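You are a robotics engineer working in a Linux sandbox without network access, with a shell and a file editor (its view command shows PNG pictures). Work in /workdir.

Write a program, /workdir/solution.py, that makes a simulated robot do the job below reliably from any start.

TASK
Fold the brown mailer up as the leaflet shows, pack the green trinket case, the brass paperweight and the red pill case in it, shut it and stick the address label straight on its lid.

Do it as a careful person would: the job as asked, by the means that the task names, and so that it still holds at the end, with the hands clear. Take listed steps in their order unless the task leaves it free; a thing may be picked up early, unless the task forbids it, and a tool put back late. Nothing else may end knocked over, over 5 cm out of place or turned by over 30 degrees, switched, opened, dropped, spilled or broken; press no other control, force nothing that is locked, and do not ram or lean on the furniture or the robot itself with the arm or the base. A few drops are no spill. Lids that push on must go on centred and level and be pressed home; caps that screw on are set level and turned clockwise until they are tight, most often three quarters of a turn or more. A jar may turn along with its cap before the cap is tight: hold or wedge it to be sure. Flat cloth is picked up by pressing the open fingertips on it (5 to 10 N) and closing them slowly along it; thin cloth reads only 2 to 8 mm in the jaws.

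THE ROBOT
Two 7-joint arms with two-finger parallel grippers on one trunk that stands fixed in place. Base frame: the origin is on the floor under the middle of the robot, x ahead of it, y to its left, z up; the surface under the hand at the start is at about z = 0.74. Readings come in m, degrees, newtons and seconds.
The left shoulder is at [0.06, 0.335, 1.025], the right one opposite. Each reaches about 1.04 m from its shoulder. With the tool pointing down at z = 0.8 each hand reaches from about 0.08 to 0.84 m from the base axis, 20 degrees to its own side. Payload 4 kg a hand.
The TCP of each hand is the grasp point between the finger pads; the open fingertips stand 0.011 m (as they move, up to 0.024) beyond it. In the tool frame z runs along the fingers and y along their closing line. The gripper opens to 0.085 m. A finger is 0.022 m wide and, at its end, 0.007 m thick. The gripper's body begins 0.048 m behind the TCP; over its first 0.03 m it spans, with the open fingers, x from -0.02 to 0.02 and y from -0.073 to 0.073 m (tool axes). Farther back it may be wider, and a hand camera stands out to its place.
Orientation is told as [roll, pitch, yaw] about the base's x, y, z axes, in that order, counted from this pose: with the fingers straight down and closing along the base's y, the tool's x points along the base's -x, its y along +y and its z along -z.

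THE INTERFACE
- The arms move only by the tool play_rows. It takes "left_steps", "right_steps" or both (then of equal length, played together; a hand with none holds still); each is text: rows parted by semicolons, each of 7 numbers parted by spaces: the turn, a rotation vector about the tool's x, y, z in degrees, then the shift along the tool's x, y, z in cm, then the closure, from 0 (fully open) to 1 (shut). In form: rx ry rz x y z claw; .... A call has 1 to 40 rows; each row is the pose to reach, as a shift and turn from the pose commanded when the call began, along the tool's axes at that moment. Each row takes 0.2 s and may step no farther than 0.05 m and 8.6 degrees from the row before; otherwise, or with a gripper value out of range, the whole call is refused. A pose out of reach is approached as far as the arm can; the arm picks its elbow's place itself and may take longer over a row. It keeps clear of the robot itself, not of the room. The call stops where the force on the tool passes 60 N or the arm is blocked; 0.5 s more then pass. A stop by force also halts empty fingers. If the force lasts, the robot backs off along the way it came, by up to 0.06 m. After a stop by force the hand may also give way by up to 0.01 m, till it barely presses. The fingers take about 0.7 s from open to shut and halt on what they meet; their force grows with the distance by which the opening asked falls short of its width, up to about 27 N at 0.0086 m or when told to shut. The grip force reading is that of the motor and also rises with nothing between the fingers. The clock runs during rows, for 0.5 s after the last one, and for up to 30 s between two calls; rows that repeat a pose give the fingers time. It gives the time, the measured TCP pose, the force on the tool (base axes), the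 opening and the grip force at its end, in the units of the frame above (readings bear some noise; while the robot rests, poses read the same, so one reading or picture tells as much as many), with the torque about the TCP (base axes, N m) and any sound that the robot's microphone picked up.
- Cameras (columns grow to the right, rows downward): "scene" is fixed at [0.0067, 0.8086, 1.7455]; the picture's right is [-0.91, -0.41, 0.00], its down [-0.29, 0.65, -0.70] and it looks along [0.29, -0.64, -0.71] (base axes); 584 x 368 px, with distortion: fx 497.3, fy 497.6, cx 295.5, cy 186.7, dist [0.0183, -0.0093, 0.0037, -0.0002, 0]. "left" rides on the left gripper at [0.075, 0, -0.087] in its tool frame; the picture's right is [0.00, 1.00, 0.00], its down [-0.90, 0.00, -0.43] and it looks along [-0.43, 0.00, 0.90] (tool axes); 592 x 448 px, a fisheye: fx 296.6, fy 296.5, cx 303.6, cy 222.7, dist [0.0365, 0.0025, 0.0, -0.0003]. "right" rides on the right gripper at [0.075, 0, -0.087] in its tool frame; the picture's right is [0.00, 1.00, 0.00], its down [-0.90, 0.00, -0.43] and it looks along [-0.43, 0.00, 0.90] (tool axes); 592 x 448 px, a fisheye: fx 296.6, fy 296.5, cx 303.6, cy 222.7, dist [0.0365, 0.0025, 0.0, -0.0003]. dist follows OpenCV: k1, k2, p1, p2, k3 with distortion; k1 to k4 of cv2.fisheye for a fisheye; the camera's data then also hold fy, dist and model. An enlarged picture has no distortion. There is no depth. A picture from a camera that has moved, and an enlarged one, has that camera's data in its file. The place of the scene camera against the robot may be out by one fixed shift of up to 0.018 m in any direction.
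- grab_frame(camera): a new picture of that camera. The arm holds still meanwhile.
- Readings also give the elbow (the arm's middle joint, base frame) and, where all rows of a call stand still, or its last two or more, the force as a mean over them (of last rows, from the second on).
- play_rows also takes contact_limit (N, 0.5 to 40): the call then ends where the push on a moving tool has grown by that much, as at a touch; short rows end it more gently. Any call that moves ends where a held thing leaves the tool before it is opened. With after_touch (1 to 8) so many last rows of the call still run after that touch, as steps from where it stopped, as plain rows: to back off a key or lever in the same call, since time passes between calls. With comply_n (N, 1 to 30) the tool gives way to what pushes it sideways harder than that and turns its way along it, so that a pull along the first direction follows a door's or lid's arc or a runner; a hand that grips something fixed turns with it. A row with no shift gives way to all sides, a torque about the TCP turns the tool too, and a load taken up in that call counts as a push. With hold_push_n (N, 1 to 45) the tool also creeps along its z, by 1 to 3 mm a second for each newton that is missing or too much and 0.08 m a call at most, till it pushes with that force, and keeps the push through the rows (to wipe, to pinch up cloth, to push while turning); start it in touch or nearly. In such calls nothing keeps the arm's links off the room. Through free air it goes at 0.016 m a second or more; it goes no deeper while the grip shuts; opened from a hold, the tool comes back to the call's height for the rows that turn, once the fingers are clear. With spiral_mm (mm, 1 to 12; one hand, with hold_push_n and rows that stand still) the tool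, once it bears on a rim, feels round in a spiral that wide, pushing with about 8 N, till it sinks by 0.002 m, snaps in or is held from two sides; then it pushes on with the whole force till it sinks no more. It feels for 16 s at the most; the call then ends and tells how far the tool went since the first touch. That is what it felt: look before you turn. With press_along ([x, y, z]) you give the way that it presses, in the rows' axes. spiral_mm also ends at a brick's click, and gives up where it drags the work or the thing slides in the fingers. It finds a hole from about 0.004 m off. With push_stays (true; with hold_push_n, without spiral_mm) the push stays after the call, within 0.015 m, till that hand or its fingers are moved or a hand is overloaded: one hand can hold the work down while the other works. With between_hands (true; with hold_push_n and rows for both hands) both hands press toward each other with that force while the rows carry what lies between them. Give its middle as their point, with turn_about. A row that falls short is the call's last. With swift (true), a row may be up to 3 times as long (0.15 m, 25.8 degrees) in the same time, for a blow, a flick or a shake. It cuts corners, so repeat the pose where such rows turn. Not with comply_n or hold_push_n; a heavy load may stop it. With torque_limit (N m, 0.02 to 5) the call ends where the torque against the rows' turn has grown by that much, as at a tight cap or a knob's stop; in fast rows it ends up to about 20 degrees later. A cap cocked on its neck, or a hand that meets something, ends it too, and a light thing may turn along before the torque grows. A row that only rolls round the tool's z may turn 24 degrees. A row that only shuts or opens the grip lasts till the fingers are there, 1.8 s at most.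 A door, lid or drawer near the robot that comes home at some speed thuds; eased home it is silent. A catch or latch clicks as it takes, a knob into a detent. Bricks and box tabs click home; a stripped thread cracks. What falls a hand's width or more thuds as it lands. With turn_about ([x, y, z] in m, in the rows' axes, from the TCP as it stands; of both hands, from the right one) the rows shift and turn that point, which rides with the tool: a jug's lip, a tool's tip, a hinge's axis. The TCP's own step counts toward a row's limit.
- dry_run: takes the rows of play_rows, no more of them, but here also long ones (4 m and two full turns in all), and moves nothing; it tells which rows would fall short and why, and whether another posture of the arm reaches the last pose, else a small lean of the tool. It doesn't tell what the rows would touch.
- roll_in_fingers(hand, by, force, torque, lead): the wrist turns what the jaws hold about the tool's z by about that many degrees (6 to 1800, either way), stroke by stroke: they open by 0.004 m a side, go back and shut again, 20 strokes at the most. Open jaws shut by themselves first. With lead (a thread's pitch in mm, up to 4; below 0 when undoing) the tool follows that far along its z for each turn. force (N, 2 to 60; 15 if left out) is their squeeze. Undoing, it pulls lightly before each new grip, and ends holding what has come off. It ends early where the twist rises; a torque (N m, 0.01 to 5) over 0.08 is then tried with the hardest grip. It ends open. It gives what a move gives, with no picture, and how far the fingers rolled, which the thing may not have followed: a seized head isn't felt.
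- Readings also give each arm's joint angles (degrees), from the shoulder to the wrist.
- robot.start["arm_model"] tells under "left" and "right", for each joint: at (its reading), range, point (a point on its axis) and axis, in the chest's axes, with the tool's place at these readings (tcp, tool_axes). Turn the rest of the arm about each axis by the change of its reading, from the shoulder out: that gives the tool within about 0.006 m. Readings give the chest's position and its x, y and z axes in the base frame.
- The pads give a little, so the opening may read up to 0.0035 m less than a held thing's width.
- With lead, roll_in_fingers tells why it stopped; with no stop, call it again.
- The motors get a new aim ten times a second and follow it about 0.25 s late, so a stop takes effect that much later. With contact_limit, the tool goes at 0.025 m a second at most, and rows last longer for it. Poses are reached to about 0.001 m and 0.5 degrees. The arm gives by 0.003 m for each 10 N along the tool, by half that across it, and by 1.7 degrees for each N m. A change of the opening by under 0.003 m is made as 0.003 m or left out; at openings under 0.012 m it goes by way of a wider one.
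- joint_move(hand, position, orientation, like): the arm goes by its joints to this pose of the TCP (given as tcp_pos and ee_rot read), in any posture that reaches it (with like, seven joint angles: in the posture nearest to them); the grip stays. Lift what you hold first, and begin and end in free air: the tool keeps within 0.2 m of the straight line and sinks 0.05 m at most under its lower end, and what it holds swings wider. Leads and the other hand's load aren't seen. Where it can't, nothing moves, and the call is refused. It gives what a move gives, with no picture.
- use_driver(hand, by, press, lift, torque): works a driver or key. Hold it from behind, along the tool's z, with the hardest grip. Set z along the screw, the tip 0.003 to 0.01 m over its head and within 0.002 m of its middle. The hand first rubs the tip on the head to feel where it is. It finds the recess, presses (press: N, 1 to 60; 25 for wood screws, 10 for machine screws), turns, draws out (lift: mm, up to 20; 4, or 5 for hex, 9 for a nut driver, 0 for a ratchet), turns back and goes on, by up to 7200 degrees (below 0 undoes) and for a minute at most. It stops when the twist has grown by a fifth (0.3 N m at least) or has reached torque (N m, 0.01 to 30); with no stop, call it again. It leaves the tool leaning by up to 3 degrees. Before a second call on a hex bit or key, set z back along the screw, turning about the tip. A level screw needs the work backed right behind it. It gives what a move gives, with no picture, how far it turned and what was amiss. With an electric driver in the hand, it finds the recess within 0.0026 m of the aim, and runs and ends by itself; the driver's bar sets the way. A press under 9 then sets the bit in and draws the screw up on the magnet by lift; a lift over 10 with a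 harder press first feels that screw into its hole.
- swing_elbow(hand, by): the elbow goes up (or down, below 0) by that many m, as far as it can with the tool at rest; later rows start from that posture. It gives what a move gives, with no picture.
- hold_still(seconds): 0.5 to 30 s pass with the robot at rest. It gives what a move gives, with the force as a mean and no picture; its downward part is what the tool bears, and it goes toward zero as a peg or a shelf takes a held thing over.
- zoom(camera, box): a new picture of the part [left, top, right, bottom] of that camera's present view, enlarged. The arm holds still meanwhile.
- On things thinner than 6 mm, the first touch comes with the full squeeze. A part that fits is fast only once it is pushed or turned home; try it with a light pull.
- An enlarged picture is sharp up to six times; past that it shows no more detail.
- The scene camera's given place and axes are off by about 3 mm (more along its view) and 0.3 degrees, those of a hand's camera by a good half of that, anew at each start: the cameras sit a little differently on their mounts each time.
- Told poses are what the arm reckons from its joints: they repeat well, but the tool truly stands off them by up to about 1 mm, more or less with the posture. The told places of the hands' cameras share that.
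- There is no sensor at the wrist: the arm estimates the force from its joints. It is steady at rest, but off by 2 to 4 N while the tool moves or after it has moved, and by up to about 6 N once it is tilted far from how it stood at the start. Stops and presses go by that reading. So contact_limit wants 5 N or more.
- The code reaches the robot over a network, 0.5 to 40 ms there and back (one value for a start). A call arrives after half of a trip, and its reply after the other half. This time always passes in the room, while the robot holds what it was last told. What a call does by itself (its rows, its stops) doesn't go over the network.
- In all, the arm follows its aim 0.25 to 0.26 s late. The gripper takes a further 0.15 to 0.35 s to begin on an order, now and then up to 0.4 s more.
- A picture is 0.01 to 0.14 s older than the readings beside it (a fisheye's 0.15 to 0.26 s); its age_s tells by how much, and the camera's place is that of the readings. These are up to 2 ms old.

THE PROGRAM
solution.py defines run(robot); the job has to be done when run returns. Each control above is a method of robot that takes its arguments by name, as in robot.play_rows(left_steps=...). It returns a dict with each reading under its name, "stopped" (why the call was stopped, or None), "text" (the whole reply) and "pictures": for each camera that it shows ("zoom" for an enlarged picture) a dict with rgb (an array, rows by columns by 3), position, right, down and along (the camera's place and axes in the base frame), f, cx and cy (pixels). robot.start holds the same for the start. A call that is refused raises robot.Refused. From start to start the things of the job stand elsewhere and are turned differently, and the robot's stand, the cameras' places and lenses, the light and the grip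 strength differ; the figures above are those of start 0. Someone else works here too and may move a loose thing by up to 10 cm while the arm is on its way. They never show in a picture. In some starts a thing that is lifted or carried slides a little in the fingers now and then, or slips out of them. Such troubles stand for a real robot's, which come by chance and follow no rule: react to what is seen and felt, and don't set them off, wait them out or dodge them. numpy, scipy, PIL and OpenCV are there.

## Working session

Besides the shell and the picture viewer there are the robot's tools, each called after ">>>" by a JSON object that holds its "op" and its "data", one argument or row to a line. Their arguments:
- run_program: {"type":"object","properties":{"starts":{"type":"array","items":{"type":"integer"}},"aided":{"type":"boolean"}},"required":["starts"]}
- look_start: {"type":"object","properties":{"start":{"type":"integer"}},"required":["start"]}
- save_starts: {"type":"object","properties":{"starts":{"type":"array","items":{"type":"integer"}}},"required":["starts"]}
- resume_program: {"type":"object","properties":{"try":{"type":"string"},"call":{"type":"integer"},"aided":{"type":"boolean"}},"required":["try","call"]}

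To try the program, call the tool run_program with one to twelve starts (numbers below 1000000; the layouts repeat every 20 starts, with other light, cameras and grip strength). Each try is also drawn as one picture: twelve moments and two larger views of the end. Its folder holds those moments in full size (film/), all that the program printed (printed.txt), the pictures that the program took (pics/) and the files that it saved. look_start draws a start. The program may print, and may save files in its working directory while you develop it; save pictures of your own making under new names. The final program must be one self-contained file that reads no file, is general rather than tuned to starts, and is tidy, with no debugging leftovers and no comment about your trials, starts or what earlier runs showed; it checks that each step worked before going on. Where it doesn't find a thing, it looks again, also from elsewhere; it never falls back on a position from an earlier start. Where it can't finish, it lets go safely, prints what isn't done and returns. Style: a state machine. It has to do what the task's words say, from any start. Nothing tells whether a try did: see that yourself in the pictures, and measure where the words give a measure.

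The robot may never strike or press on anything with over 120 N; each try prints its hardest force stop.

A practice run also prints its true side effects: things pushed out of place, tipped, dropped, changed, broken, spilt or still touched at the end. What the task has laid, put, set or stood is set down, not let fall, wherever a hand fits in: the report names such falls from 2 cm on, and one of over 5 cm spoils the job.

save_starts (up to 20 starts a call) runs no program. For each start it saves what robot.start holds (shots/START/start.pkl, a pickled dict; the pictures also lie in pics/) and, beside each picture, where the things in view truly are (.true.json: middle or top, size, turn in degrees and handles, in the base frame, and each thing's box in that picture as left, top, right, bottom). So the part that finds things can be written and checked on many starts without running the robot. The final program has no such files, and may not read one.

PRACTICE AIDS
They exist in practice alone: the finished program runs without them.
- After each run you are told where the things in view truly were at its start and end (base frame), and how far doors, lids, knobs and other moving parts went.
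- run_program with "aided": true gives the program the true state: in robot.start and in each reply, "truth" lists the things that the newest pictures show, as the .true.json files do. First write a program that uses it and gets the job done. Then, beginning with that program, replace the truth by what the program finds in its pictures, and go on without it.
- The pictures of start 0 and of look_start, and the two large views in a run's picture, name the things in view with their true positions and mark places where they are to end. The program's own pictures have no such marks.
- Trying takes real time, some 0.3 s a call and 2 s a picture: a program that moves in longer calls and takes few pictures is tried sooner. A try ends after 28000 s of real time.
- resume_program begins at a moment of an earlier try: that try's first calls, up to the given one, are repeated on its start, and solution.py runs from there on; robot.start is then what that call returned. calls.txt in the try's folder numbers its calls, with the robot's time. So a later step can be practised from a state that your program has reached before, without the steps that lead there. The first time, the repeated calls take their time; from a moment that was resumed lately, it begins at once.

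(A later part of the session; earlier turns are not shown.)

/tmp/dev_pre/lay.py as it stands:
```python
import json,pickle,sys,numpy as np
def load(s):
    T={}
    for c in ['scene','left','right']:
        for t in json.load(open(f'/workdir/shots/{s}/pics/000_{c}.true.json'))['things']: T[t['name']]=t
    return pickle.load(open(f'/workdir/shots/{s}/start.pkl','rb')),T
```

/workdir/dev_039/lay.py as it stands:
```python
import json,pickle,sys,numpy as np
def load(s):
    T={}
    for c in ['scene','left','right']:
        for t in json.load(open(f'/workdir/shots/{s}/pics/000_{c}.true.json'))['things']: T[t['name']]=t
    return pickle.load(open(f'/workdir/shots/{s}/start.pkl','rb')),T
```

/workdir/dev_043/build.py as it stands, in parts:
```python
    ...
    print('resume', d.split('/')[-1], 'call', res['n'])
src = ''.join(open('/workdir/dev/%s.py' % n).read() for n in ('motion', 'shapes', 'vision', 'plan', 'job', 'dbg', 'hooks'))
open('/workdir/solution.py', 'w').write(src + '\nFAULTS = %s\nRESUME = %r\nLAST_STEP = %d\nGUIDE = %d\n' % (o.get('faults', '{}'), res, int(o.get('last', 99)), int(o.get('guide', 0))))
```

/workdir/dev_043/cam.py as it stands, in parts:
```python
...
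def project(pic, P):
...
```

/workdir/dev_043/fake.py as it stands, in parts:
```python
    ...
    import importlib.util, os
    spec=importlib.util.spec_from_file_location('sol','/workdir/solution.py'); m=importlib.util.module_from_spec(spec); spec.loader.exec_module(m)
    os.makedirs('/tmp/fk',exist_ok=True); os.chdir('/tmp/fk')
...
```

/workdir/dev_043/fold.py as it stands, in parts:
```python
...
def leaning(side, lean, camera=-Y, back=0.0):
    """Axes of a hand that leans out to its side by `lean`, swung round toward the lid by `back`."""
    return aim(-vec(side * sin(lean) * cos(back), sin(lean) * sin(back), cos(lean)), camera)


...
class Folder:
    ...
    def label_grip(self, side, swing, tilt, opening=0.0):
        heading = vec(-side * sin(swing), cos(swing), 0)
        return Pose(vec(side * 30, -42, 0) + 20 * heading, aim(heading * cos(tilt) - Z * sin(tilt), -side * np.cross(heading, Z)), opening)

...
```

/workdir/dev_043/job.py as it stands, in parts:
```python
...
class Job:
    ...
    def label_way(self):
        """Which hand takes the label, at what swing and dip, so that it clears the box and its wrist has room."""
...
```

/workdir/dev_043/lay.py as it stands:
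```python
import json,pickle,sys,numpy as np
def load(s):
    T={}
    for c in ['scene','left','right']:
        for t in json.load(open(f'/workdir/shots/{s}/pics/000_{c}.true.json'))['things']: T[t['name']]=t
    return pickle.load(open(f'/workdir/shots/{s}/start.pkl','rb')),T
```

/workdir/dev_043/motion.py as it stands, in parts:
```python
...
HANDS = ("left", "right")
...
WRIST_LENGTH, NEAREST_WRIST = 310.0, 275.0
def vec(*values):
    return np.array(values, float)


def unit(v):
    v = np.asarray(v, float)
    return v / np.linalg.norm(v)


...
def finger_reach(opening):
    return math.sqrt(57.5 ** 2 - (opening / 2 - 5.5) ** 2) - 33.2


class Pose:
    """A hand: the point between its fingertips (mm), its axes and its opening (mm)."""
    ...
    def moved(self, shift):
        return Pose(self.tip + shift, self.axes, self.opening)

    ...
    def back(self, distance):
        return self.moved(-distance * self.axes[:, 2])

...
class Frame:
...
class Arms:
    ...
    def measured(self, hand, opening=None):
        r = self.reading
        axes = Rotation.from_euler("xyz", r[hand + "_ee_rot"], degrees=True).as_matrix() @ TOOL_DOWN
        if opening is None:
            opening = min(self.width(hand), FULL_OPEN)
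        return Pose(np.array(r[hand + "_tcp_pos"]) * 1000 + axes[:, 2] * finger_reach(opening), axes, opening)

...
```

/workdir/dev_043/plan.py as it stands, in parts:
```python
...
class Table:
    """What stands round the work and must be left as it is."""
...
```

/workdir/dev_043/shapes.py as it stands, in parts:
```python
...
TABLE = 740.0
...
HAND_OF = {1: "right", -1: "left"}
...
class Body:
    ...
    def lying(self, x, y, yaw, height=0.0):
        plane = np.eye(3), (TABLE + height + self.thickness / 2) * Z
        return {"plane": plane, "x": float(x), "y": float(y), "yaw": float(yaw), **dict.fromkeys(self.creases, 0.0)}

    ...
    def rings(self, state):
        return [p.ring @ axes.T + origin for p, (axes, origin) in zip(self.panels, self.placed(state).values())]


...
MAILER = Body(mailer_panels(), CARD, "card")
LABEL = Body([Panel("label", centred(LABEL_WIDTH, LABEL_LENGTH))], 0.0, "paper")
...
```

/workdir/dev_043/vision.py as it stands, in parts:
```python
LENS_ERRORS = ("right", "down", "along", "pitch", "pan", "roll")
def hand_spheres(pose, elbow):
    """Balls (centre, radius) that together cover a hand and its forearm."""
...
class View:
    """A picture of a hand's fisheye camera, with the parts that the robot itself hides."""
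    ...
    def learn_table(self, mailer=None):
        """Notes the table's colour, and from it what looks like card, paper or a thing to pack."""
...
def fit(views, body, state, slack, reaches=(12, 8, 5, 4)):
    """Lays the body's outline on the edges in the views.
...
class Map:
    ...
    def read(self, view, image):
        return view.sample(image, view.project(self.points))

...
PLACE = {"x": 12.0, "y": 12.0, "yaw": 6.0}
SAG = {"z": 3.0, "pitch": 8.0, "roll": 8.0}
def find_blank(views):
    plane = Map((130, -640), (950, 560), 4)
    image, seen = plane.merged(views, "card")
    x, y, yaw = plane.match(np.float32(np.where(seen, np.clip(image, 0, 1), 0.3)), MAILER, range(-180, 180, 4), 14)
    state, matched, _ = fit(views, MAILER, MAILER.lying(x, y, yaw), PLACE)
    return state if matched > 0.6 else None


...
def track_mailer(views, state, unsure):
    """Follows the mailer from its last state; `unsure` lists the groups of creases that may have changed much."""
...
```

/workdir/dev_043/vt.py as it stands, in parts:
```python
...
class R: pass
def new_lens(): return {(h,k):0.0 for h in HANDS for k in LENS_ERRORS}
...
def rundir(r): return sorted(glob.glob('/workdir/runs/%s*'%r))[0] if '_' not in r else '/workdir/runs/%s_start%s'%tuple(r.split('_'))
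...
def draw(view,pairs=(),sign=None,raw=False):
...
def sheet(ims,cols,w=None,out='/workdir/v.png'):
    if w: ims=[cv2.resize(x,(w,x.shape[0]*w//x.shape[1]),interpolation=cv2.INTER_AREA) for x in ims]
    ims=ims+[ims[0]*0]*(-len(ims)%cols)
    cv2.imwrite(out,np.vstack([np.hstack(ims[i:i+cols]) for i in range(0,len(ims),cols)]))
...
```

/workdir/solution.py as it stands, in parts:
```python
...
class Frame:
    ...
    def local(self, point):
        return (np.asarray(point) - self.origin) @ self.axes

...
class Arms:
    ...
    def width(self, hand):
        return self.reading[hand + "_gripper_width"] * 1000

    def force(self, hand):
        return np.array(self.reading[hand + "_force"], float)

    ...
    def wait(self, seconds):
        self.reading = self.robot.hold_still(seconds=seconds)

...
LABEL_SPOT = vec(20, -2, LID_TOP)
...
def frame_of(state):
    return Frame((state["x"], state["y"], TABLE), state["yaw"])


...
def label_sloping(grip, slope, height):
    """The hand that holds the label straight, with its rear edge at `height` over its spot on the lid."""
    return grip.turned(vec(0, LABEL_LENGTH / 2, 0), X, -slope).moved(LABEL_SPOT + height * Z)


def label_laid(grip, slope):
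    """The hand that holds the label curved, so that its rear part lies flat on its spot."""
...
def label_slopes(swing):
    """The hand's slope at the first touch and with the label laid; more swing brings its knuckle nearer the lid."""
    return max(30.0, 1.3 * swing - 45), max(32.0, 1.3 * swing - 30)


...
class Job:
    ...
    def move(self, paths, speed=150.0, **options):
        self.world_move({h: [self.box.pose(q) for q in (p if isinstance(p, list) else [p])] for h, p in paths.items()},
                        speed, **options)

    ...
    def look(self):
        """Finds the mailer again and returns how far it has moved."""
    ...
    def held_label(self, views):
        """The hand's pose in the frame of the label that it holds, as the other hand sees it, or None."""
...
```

View /workdir/v.png

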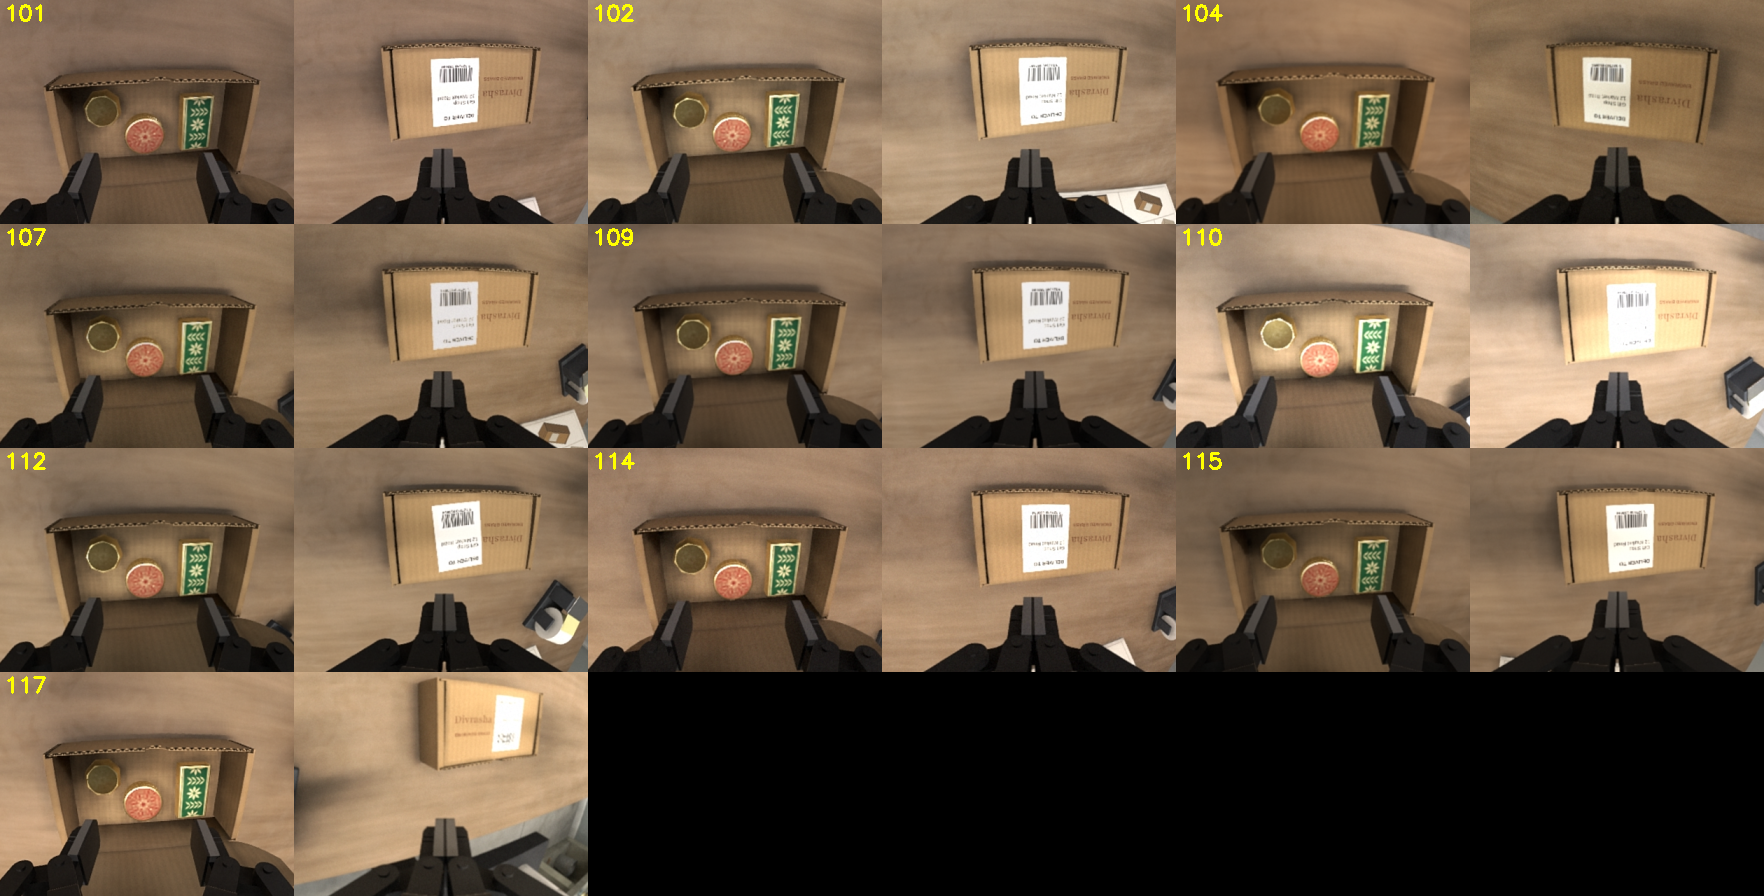

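```bash
cd /workdir; ls runs/043_start112 runs/043_start112/film; ls runs/043_start112/pics | grep png | tail -20 | tr '\n' ' '; cd runs/043_start112/pics; python3 - <<'E'
import cv2,glob,numpy as np
F=sorted(glob.glob('*.png'),key=lambda f:int(f.split('_')[0]))[-13:-4]
ims=[]
for f in F:
    im=cv2.imread(f); cv2.putText(im,f,(4,20),0,0.7,(0,255,255),2); ims.append(im)
cv2.imwrite('/workdir/v.png',np.vstack([np.hstack(ims[i:i+3]) for i in range(0,9,3)]))
E
```

```text
runs/043_start112:
calls.txt
film
film.png
pics
printed.txt
solution.py

runs/043_start112/film:
00_0s.png
01_35s.png
02_57s.png
03_93s.png
04_119s.png
05_176s.png
06_223s.png
07_315s.png
08_392s.png
09_540s.png
10_637s.png
11_712s.png
412_right.png 416_left.png 417_right.png 438_left.png 439_right.png 444_left.png 445_right.png 451_right.png 454_right.png 459_right.png 462_left.png 463_right.png 466_left.png 467_right.png 477_left.png 478_right.png 483_left.png 484_right.png 490_left.png 491_right.png 
```

View /workdir/v.png

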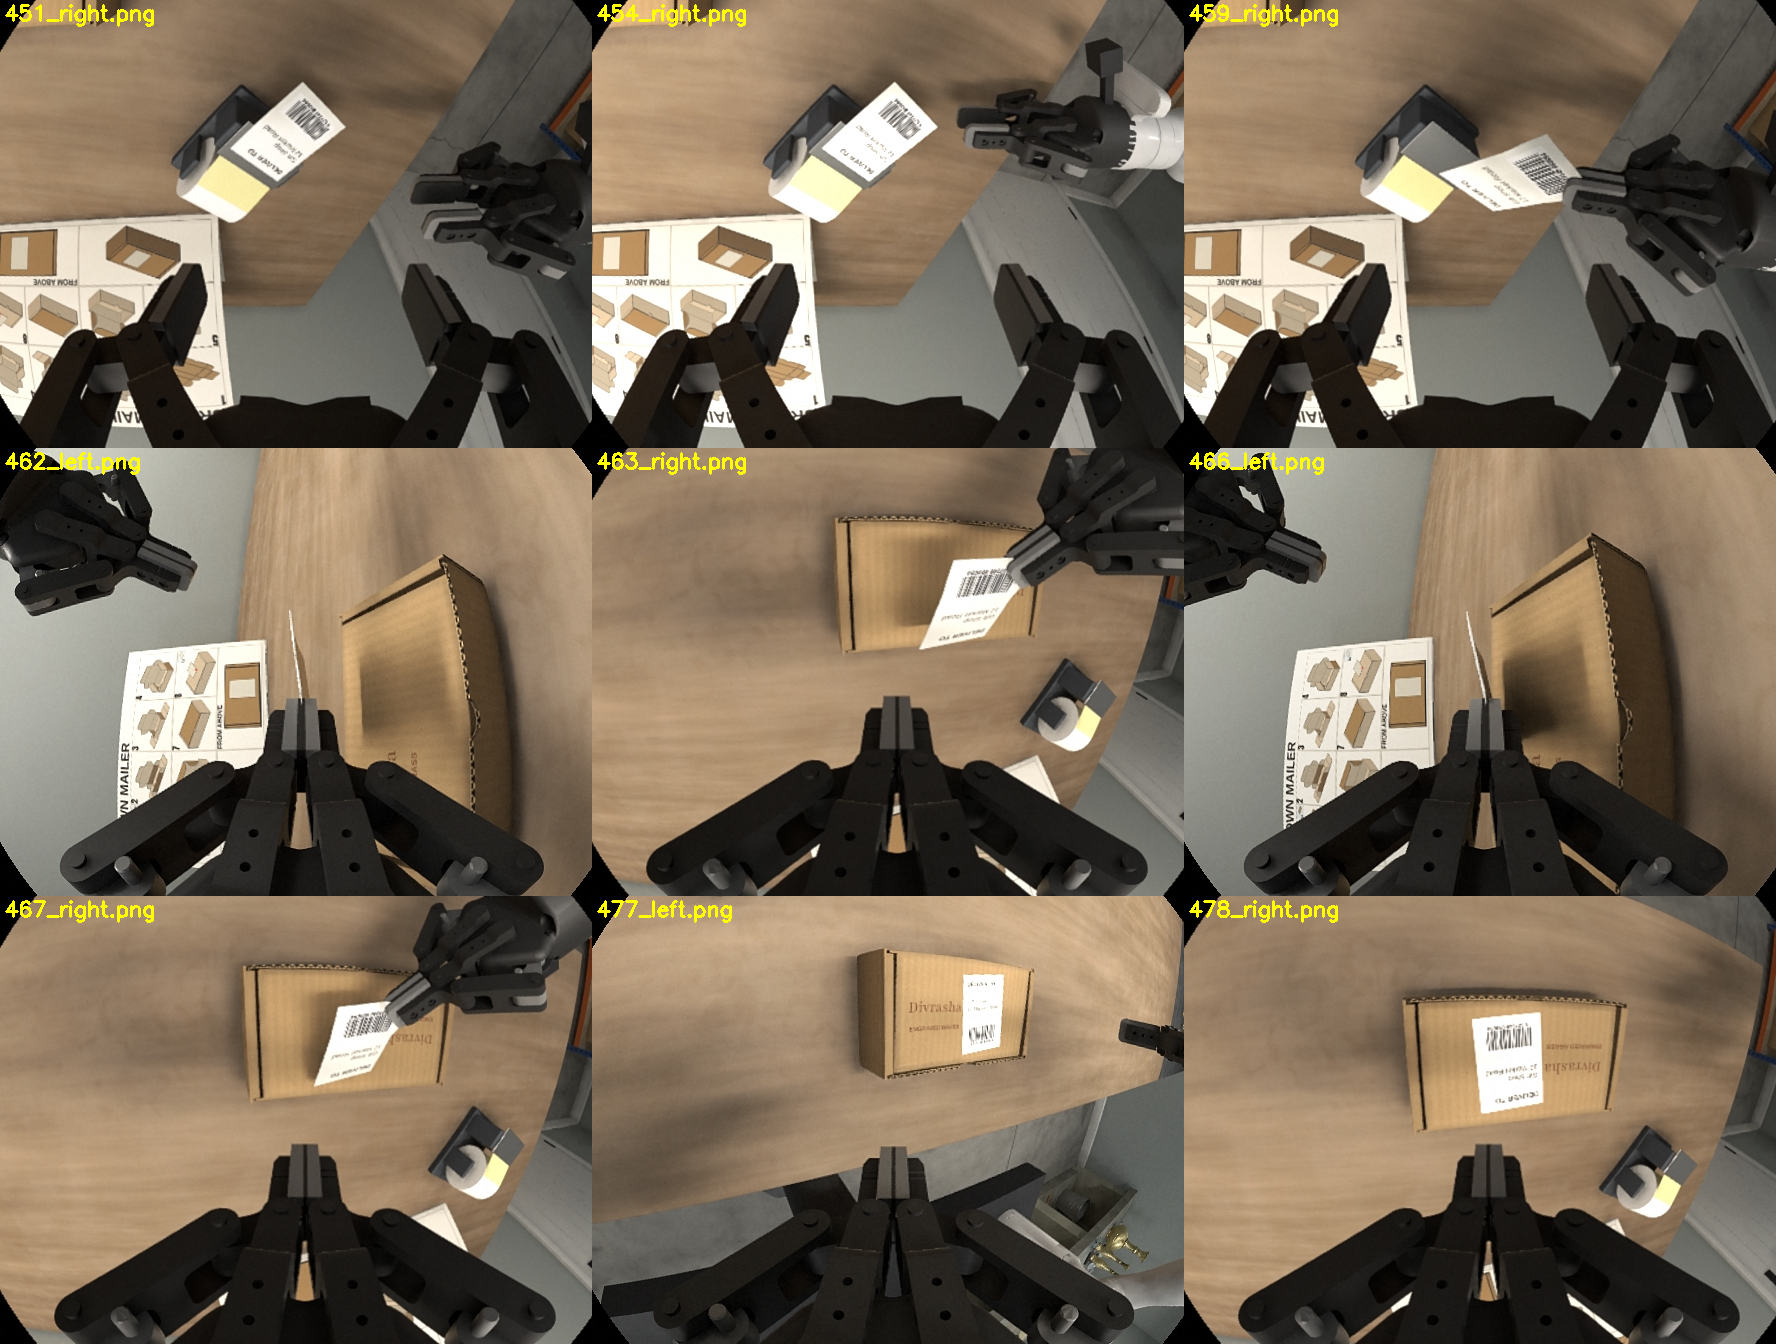

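```bash
cd /workdir; python3 - <<'E'
import cv2,glob,numpy as np,re
ims=[]
for d in sorted(glob.glob('runs/043_*'))+sorted(glob.glob('runs/039_*')):
    F=sorted(glob.glob(d+'/pics/*.png'),key=lambda f:int(f.split('/')[-1].split('_')[0]))
    k=-8 if not d.endswith('107') else -12
    a,b=[cv2.imread(f) for f in F[k:k+2]]
    if d.endswith(('104','117')) or (a[:240].min(2)>200).sum()>(b[:240].min(2)>200).sum()*3: pass
    im=np.hstack([a[100:300,230:370],b[20:220,190:480]])
    s=re.search(r'lies (\S+)',open(d+'/printed.txt').read()).group(1)
    cv2.putText(im,d[-3:]+' '+s,(4,20),0,0.7,(0,255,255),2); ims.append(im)
cv2.imwrite('/workdir/v.png',np.vstack([np.hstack(ims[i:i+4]) for i in range(0,20,4)]))
E
```

```text
(no output)
```

View /workdir/v.png

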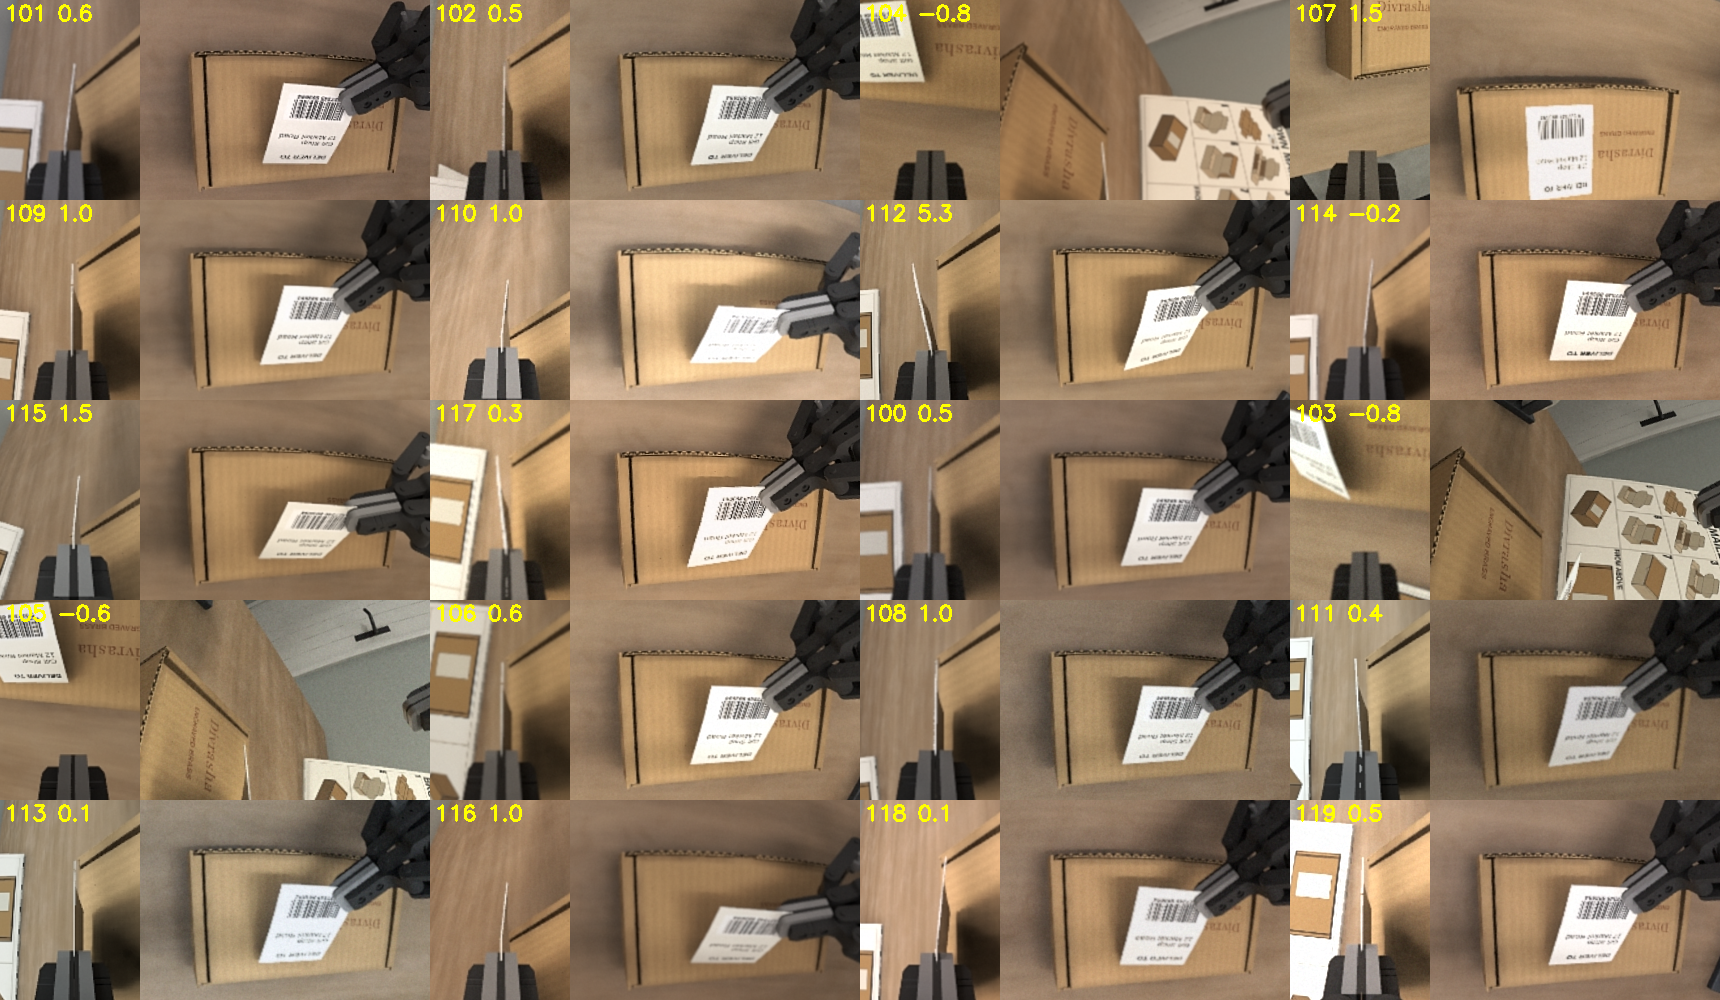

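```bash
cd /workdir; cat runs/043_start112/pics/467_right.json; cat > /tmp/h.py <<'E'
exec(open('/workdir/dev/vt.py').read())
exec(open('/workdir/dev/lay.py').read())
import json
for s in range(20):
    T={}
    for f in glob.glob('/workdir/shots/%d/**/*.true.json'%s,recursive=True):
        j=json.load(open(f)); j=j if isinstance(j,list) else j.get('things',j)
        for t in j: T[t['name']]=t
    l=T['address label']; out=[]
    for by in (-71,-92):
        J=Job.__new__(Job); J.box=Frame((522,by,TABLE),-87); J.table=Table(280,Frame((1000*l['centre'][0],1000*l['centre'][1],TABLE),l['yaw']),np.zeros((0,3)))
        out.append(J.label_way())
    print(s,np.int32(J.table.label.origin[:2]),l['yaw'],out)
E
python3 /tmp/h.py
```

```text
{"position": [0.4902, -0.1946, 1.0425], "right": [-0.0534, 0.9652, 0.2562], "down": [0.9074, -0.0603, 0.4161], "along": [0.4171, 0.2547, -0.8724], "f": 296.6, "cx": 303.6, "cy": 222.7, "fy": 296.5, "dist": [0.0365, 0.0025, 0.0, -0.0003], "model": "fisheye", "age_s": 0.215}0 [493 333] -107.0 [(-1, 40, 8), (-1, 40, 8)]
1 [468 310] -89.0 [(-1, 50, 8), (-1, 50, 8)]
2 [350 400] -94.0 [(-1, 40, 8), (-1, 40, 8)]
3 [465 299] -53.0 [(1, 50, 14), (1, 50, 14)]
4 [354 390] -62.0 [(1, 50, 8), (1, 50, 8)]
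5 [396 278] -77.0 [(1, 50, 8), (1, 50, 8)]
6 [563 235] -112.0 [(-1, 40, 8), (-1, 40, 8)]
7 [611 217] -60.0 [(-1, 70, 8), (-1, 70, 8)]
8 [483 411] -97.0 [(-1, 40, 8), (-1, 40, 8)]
9 [634 314] -105.0 [(-1, 40, 8), (-1, 40, 8)]
10 [642 188] -64.0 [(-1, 70, 8), (-1, 70, 8)]
11 [652 113] -88.0 [(-1, 40, 8), (-1, 40, 8)]
12 [642 205] -120.0 [(-1, 40, 8), (-1, 40, 8)]
13 [605 348] -113.0 [(-1, 40, 8), (-1, 40, 8)]
14 [635 259] -77.0 [(-1, 50, 8), (-1, 50, 8)]
15 [564 278] -63.0 [(-1, 70, 8), (-1, 70, 8)]
16 [563 251] -73.0 [(-1, 70, 8), (-1, 70, 8)]
17 [355 284] -108.0 [(-1, 40, 8), (-1, 40, 8)]
18 [646 291] -83.0 [(-1, 40, 8), (-1, 40, 8)]
19 [495 230] -105.0 [(-1, 40, 8), (-1, 40, 8)]
```

```bash
cd /workdir; cat > dev/replay.py <<'E'
"""views from the pictures of a final-build try"""
exec(open('/workdir/dev/vt.py').read())
import json
def mount():
    S=pickle.load(open('/workdir/shots/0/start.pkl','rb')); r=R(); r.start=S; a=Arms(r); out={}
    for h in HANDS:
        p=S['pictures'][h]; t=a.measured(h); C=np.column_stack([unit(p[k]) for k in ('right','down','along')])
        out[h]=(t.axes.T@C, t.axes.T@(1000*np.array(p['position'])-t.tcp))
    return out
MOUNT=mount()
def files(r): return sorted([f for f in glob.glob(rundir(r)+'/pics/*.png') if 'scene' not in f and not f.split('/')[-1].startswith('000')],key=lambda f:int(f.split('/')[-1].split('_')[0]))
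def pic(f):
    j=json.load(open(f[:-3]+'json')); j['rgb']=cv2.imread(f)[...,::-1]; return f[:-4].split('_')[-1],j
def hand_of(h,j,opening=0):
    C=np.column_stack([unit(j[k]) for k in ('right','down','along')]); A=C@MOUNT[h][0].T
    A=Rotation.from_matrix(A).as_matrix()
    return Pose(1000*np.array(j['position'])-A@MOUNT[h][1]+A[:,2]*finger_reach(opening),A,opening)
def pair(fs,lens,mailer,opening=0):
    P=[pic(f) for f in fs]; H={h:hand_of(h,j,opening) for h,j in P}
    sp=[np.concatenate(v) for v in zip(*[hand_spheres(p,p.back(WRIST_LENGTH).tip+vec(-100,0,150)) for p in H.values()])]
    return [View(h,j,sp,lens).learn_table(mailer) for h,j in P],H
def survey(r):
    F=files(r); lens=new_lens(); V=sum((pair(F[i:i+2],lens,None,85)[0] for i in (0,2,4)),[])
    b=find_blank(V[:2]); errors={n:2.5 if n[1] in LENS_ERRORS[:3] else 0.3 for n in lens}
    b,m,_=fit([v.learn_table(b) for v in V],MAILER,b,{**PLACE,**errors}); return lens,b,m
def shut(x,y,yaw):
    s=MAILER.lying(x,y,yaw); s.update({n:90.0 for n in MAILER.creases}); return s
E
cat > /tmp/i.py <<'E'
exec(open('/workdir/dev/replay.py').read())
ims=[]
for r,way in eval(sys.argv[1]):
    lens,b,m=survey(r); F=files(r); k=-10 if r!='043_107' else -14
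    box=shut(522,-75,-87); res=[]
    for kk in (k,k+2):
        V,H=pair(F[kk:kk+2],lens,box); box2,mm=track_mailer(V,box,[]); box=box2 or box
        side,swing=way; grip,hand=label_grip(side,swing),H[HAND_OF[side]]
        axes=hand.axes@grip.axes.T; guess={"plane":(axes,hand.tip-axes@grip.tip),**dict.fromkeys({**PLACE,**SAG},0.0)}
        vs=[v for v in V if v.hand!=HAND_OF[side]]
        l,matched,d=fit(vs,LABEL,guess,{**PLACE,**SAG},(20,12,6,4,4))
        res.append('%s m%.2f'%(' '.join('%s%.1f'%(n[0] if n!='yaw' else 'Y',l[n]) for n in {**PLACE,**SAG}),matched))
    print(r,re.search(r'lies (\S+)',open(rundir(r)+'/printed.txt').read()).group(1),'|',' | '.join(res),'| box %.1f'%box['yaw'])
    im=draw(vs[0],[(LABEL,l)],raw=True); c=np.int32(vs[0].project(LABEL.rings(l)[0]).mean(0)); im=cv2.resize(im[c[1]-70:c[1]+70,c[0]-70:c[0]+70],None,fx=3,fy=3,interpolation=cv2.INTER_CUBIC); ims.append(im)
sheet(ims,4)
E
python3 /tmp/i.py "[('043_112',(-1,40)),('043_117',(-1,40)),('043_109',(-1,40)),('043_102',(-1,40)),('043_101',(-1,50)),('043_115',(-1,70)),('043_107',(-1,70)),('043_104',(1,50))]"
```

```text
043_112 5.3 | x1.1 y-1.0 Y-0.8 z0.3 p-4.6 r-7.0 m1.00 | x0.7 y-0.7 Y-0.9 z0.3 p-4.4 r-11.5 m1.00 | box -86.7
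043_117 0.3 | x-0.2 y-1.5 Y-1.1 z0.1 p-4.3 r-5.1 m1.00 | x-0.0 y-1.9 Y-0.9 z0.2 p-4.5 r-5.0 m1.00 | box -86.2
043_109 1.0 | x0.8 y-2.1 Y-1.3 z0.5 p-4.3 r0.2 m1.00 | x0.6 y-2.3 Y-1.3 z0.4 p-4.2 r0.5 m1.00 | box -86.2
043_102 0.5 | x-0.7 y-2.0 Y-0.8 z0.2 p-4.9 r0.5 m1.00 | x-0.9 y-1.9 Y-0.7 z0.3 p-4.3 r0.8 m1.00 | box -87.4
043_101 0.6 | x0.4 y-2.1 Y0.1 z0.4 p-4.2 r5.5 m1.00 | x0.1 y-1.7 Y0.1 z0.4 p-4.2 r5.3 m1.00 | box -87.3
043_115 1.5 | x0.9 y-3.5 Y-0.2 z-0.1 p-3.3 r4.3 m1.00 | x0.7 y-2.8 Y-0.5 z0.1 p-2.7 r4.1 m1.00 | box -84.8
043_107 1.5 | x-0.4 y-1.7 Y-0.1 z0.4 p-2.8 r4.3 m1.00 | x0.0 y0.0 Y0.0 z0.0 p0.0 r0.0 m0.00 | box -86.4
043_104 -0.8 | x-3.5 y-3.5 Y-0.5 z0.3 p-4.8 r-5.4 m1.00 | x-2.9 y-3.1 Y-0.5 z0.3 p-4.6 r-5.5 m1.00 | box -87.0Traceback (most recent call last):
  File "/tmp/i.py", line 15, in <module>
    sheet(ims,4)
    ~~~~~^^^^^^^
  File "<string>", line 38, in sheet
    return _nx.concatenate(arrs, 0, dtype=dtype, casting=casting)
           ~~~~~~~~~~~~~~~^^^^^^^^^^^^^^^^^^^^^^^^^^^^^^^^^^^^^^^
ValueError: all the input array dimensions except for the concatenation axis must match exactly, but along dimension 1, the array at index 0 has size 1680 and the array at index 1 has size 1548
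```

View /workdir/v.png

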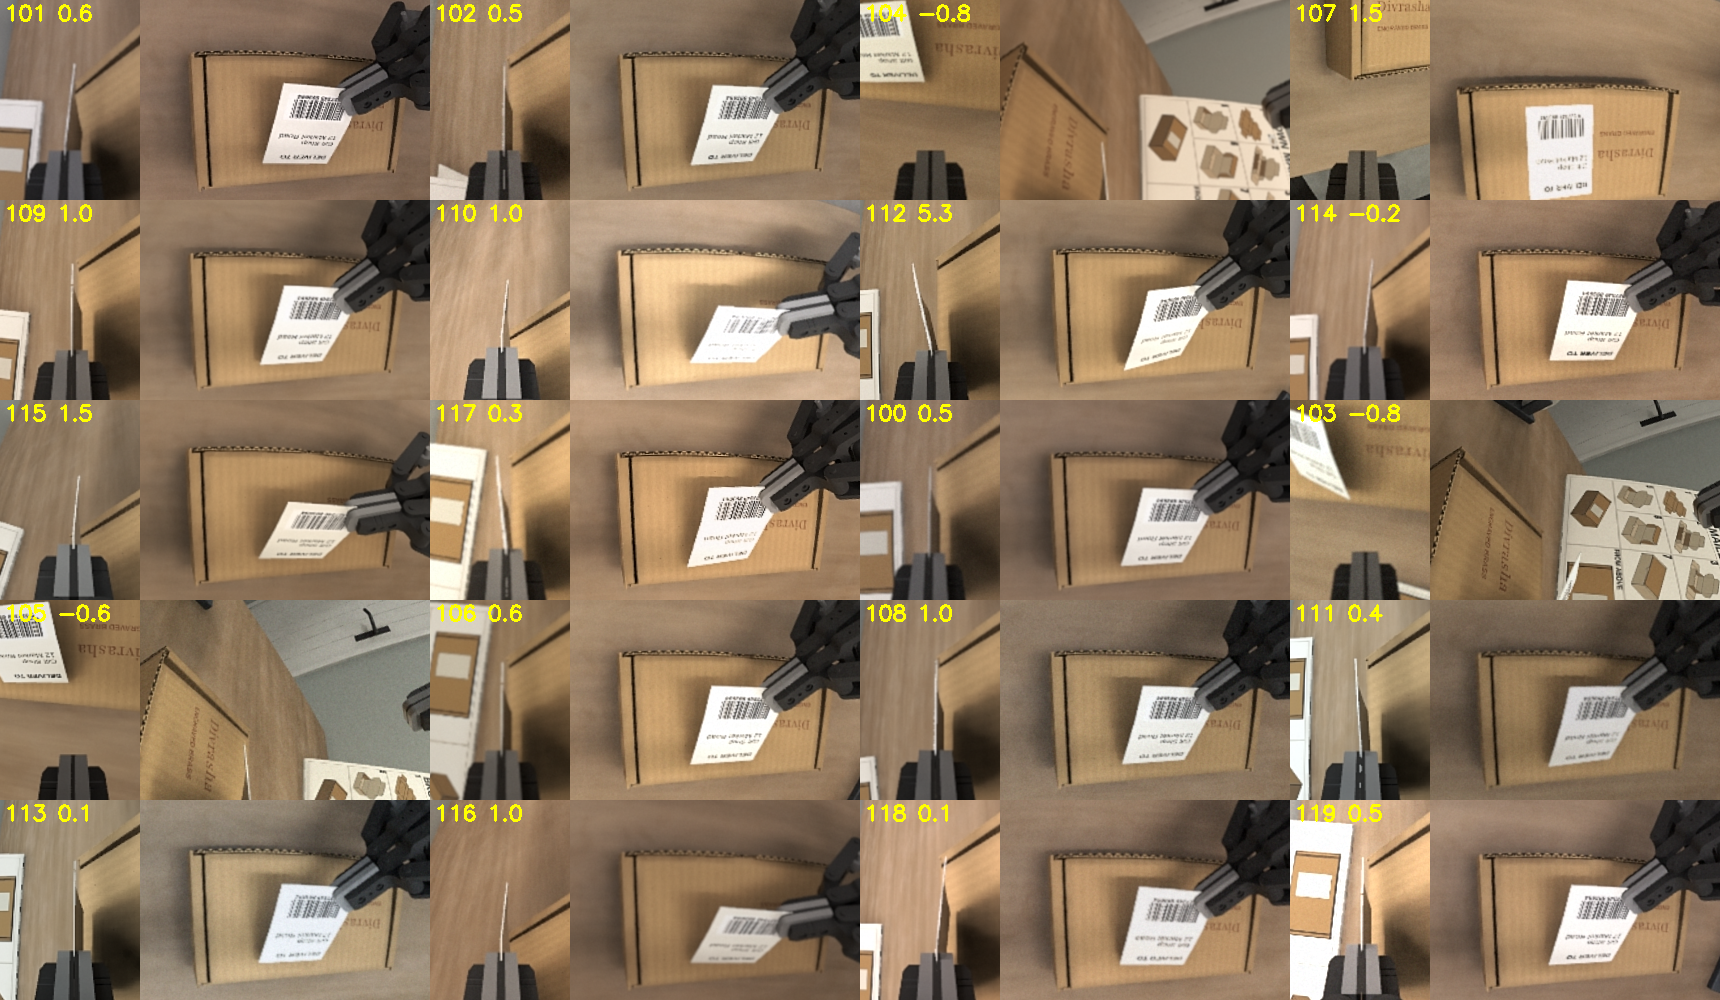

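```bash
cd /workdir
cat > dev/exp.py <<'E'
"""exp.py RUN body.py : builds solution.py = job + experiment, with the lens of that try"""
exec(open('/workdir/dev/replay.py').read())
lens,b,m=survey(sys.argv[1])
src=''.join(open('/workdir/dev/%s.py'%n).read() for n in ('motion','shapes','vision','plan','job'))
open('/workdir/solution.py','w').write(src+'\nLENS = %r\n'%lens+'''
def note(*a): print(*a,file=open('log.txt','a'))
class Exp(Job):
    def views(self, hands=HANDS):
        grab=self.robot.grab_frame; self.T={}
        class Rb:
            def grab_frame(_, camera):
                r=grab(camera=camera); self.T.update({t['name']:t for t in r.get('truth') or []}); return r
        robot,self.robot=self.robot,Rb()
        try: return Job.views(self,hands)
        finally: self.robot=robot
    def report(self, tag):
        self.look(); side,swing=self.label_hold or self.was
        grip,hand=label_grip(side,swing),self.arms.measured(HAND_OF[side]); axes=hand.axes@grip.axes.T
        guess={"plane":(axes,hand.tip-axes@grip.tip),**dict.fromkeys({**PLACE,**SAG},0.0)}
        l,matched,_=fit([v for v in self.seen if v.hand!=HAND_OF[side]],LABEL,guess,{**PLACE,**SAG},(20,12,6,4,4))
        t=self.T.get('address label')
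        note(tag,' '.join('%s%.1f'%(n[0] if n!='yaw' else 'Y',l[n]) for n in {**PLACE,**SAG}),'m%.2f'%matched,'box%.1f'%self.box.yaw,
             t and 'true %s yaw%.1f tilt%s'%(np.round(self.box.local(1000*vec(*t['centre']))-LABEL_SPOT,1),t['yaw']-self.box.yaw,t.get('tilt')),
             'F',np.round(self.arms.force(HAND_OF[side]),1),'w%.1f'%self.arms.width(HAND_OF[side]))
def begin(robot,x,y,yaw,hold):
    J=Exp(robot); J.lens.update(LENS); J.mailer=MAILER.lying(x,y,yaw); J.mailer.update({n:90.0 for n in MAILER.creases}); J.box=frame_of(J.mailer)
    J.label_hold=J.was=hold
    for h in HANDS: J.arms.command[h]=J.arms.measured(h,0.0)
    return J
'''+open(sys.argv[2]).read())
E
cat > /tmp/x1.py <<'E'
def run(robot):
    J=begin(robot,526,-72,-86.7,(-1,40)); side,swing=J.label_hold; hand,helper='left','right'
    slope,steep=label_slopes(swing)
    J.report('start'); grip=J.held_label(J.seen)
    J.report('again'); J.arms.wait(2); J.report('again')
    J.move({hand: label_sloping(grip, slope, 12)},30); J.report('at12')
    J.move({hand: label_sloping(grip, slope, 5)},30); J.report('at5')
    J.move({hand: label_sloping(grip, slope, 0)},30); J.report('at0')
    J.move({hand: label_laid(grip, steep)},30); J.report('laid')
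    J.move({hand: [label_sloping(grip, slope, 0),label_sloping(grip, slope, 14)]},30); J.report('lifted')
    J.move({hand: label_sloping(grip, slope, 30)},30); J.report('lifted30')
E
python3 dev/exp.py 043_112 /tmp/x1.py
```

```text
(no output)
```

>>> {"op": "resume_program", "data": {
  "try": "043_start112",
  "call": 418,
  "aided": true
}}

```text
start 112: the program ran to its end; ended at 686 s after 34 calls; force stops 0; side effects: order label is still touched; picture: runs/044_start112/film.png
truly, at the start (base frame, m): brown mailer middle [0.473, -0.004, 0.741], turned -103.0 degrees; green trinket case middle [0.748, -0.225, 0.748], turned 125.0 degrees; brown mailer inside top [0.477, -0.005, 0.743], turned -103.0 degrees; brass paperweight middle [0.552, -0.42, 0.748], turned 144.0 degrees; red pill case middle [0.379, -0.263, 0.749], turned 3.0 degrees; address label middle [0.642, 0.205, 0.815], turned -120.0 degrees; brown mailer right inner wall middle [0.428, -0.195, 0.741], turned to 0.0 degrees (shut 90.0, open 0.0); brown mailer right back ear middle [0.526, -0.145, 0.741], turned to 0.0 degrees (shut 90.0, open 0.0); brown mailer right wall top middle [0.435, -0.164, 0.741], turned to 0.0 degrees (shut 90.0, open 0.0); brown mailer right lid wing middle [0.613, -0.153, 0.741], turned to 0.0 degrees (shut 90.0, open 0.0); brown mailer right outer wall middle [0.442, -0.133, 0.741], turned to -0.0 degrees (shut 90.0, open 0.0); brown mailer left outer wall middle [0.503, 0.125, 0.741], turned to -0.0 degrees (shut 90.0, open 0.0); brown mailer left front ear middle [0.42, 0.137, 0.741], turned to -0.0 degrees (shut 90.0, open 0.0); brown mailer front wall middle [0.39, 0.016, 0.741], turned to 0.0 degrees (shut 90.0, open 0.0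); brown mailer left wall top middle [0.511, 0.157, 0.741], turned to 0.0 degrees (shut 90.0, open 0.0); brown mailer left back ear middle [0.583, 0.098, 0.741], turned to 0.0 degrees (shut 90.0, open 0.0)
truly, at the end (base frame, m): brown mailer middle [0.526, -0.072, 0.741], turned -87.0 degrees; address label middle [0.532, -0.092, 0.85], turned -83.0 degrees; brown mailer lid middle [0.526, -0.072, 0.797], turned to 91.3 degrees (shut 90.0, open 0.0); brown mailer front wall middle [0.469, -0.075, 0.77], turned to 89.3 degrees (shut 90.0, open 0.0); brown mailer tuck flap middle [0.472, -0.075, 0.769], turned to 88.3 degrees (shut 90.0, open 0.0); brown mailer left wall top middle [0.521, 0.028, 0.8], turned to 88.3 degrees (shut 90.0, open 0.0); brown mailer left lid wing middle [0.522, 0.018, 0.776], turned to 96.0 degrees (shut 90.0, open 0.0); brown mailer left inner wall middle [0.521, 0.024, 0.771], turned to 91.0 degrees (shut 90.0, open 0.0); brown mailer back wall middle [0.582, -0.069, 0.771], turned to 91.1 degrees (shut 90.0, open 0.0); brown mailer right wall top middle [0.531, -0.172, 0.799], turned to 91.6 degrees (shut 90.0, open 0.0); brown mailer left outer wall middle [0.521, 0.031, 0.771], turned to 89.5 degrees (shut 90.0, open 0.0); brown mailer right lid wing middle [0.531, -0.162, 0.776], turned to 94.8 degrees (shut 90.0, open 0.0); brown mailer right inner wall middle [0.531, -0.168, 0.771], turned to 87.7 degrees (shut 90.0, open 0.0); brown mailer right outer wall middle [0.531, -0.175, 0.771], turned to 89.5 degrees (shut 90.0, open 0.0); label dispenser middle [0.707, 0.168, 0.782], turned -120.0 degrees; mailer leaflet middle [0.959, -0.017, 0.873], turned -79.0 degrees
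truly, parts that move: brown mailer right inner wall turns from 90 (shut) to 0 (open) degrees: 0 at the start, 0 to 126.4 on the way, 87.7 at the end; brown mailer right back ear turns from 90 (shut) to 0 (open) degrees: 0 at the start, -40.3 to 150.1 on the way, 89.5 at the end; brown mailer right wall top turns from 90 (shut) to 0 (open) degrees: 0 at the start, 0 to 93.4 on the way, 91.6 at the end; brown mailer right lid wing turns from 90 (shut) to 0 (open) degrees: 0 at the start, -26.3 to 164.5 on the way, 94.8 at the end; brown mailer right outer wall turns from 90 (shut) to 0 (open) degrees: -0 at the start, -0 to 90.5 on the way, 89.5 at the end; brown mailer left outer wall turns from 90 (shut) to 0 (open) degrees: -0 at the start, -0.1 to 90.5 on the way, 89.5 at the end; brown mailer left front ear turns from 90 (shut) to 0 (open) degrees: -0 at the start, -74 to 151.3 on the way, 89.5 at the end; brown mailer front wall turns from 90 (shut) to 0 (open) degrees: 0 at the start, 0 to 159.6 on the way, 89.3 at the end
```

```bash
cd /workdir; cat runs/044*/log.txt
```

```text
start x1.0 y-0.4 Y-0.9 z0.2 p-4.5 r-12.3 m1.00 box-86.6 true [ 2.   7.3 34. ] yaw6.6 tilt38 F [3.2 0.2 3.6] w0.3
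again x0.8 y-0.1 Y-1.1 z0.2 p-4.4 r-14.5 m1.00 box-86.7 true [ 1.   8.6 34. ] yaw7.7 tilt39 F [3.3 0.2 3.4] w0.3
again x0.6 y0.2 Y-1.3 z0.2 p-4.4 r-16.9 m1.00 box-86.7 true [ 1.   8.4 35. ] yaw8.7 tilt40 F [3.1 0.3 3.5] w0.3
at12 x0.3 y1.6 Y-1.4 z0.2 p-4.2 r-24.1 m1.00 box-86.9 true [ 1.   8.2 33. ] yaw6.9 tilt38 F [ 1.3 -0.1  0.1] w0.3
at5 x-0.3 y3.0 Y-0.9 z0.3 p-1.1 r-22.3 m1.00 box-86.9 true [ 0.1 10.3 28. ] yaw7.9 tilt35 F [-0.1  1.1  2.3] w0.3
at0 x-1.3 y4.9 Y-0.0 z0.5 p3.2 r-21.4 m1.00 box-86.7 true [ 0.2 10.5 26. ] yaw6.7 tilt31 F [1.5 0.4 3.3] w0.3
laid x-6.2 y5.3 Y9.3 z-0.1 p6.1 r-14.6 m0.82 box-86.8 true [-4.  6. 14.] yaw8.8 tilt16 F [0.4 1.6 1.9] w0.3
lifted x0.8 y1.0 Y-1.0 z0.2 p-4.1 r-18.3 m1.00 box-86.8 true [ 1.1  7.1 35. ] yaw4.8 tilt36 F [ 0.7 -0.2  0.3] w0.3
lifted30 x1.2 y0.5 Y-0.8 z0.2 p-4.3 r-16.1 m1.00 box-87.1 true [-0.1  7.1 50. ] yaw4.1 tilt36 F [1.4 0.2 1.3] w0.3
```

```bash
cd /workdir
cat > /tmp/x2.py <<'E'
def run(robot):
    J=begin(robot,526,-72,-86.7,(-1,40)); side,swing=J.label_hold; hand,helper='left','right'
    slope,steep=label_slopes(swing)
    def finger(x, y, z): return Pose(LABEL_SPOT + vec(-side * x, y, z), leaning(-side, 15))
    J.report('start'); grip=label_grip(side,swing)
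    for k in range(2):
        laid=label_laid(grip, steep)
        J.move({hand: [label_sloping(grip, slope, 12), label_sloping(grip, slope, 0), laid]}, 30); J.report('laid')
        J.move({helper: [finger(2, 42, 55), finger(2, 33, 9)]}, 140)
        J.move({helper: finger(2, 33, -7)}, 30)
        J.move({helper: [finger(2, 33, 30), finger(70, 35, 135)]}, 100); J.report('pressed')
        J.move({hand: label_sloping(grip, slope, 0)},20); J.report('at0')
        J.move({hand: label_sloping(grip, slope, 8).moved(3*Y)},20); J.report('at8')
        J.move({hand: label_sloping(grip, slope, 20).moved(6*Y)},20); J.report('at20')
        grip=J.held_label(J.seen) or grip
E
python3 dev/exp.py 043_112 /tmp/x2.py
```

```text
(no output)
```

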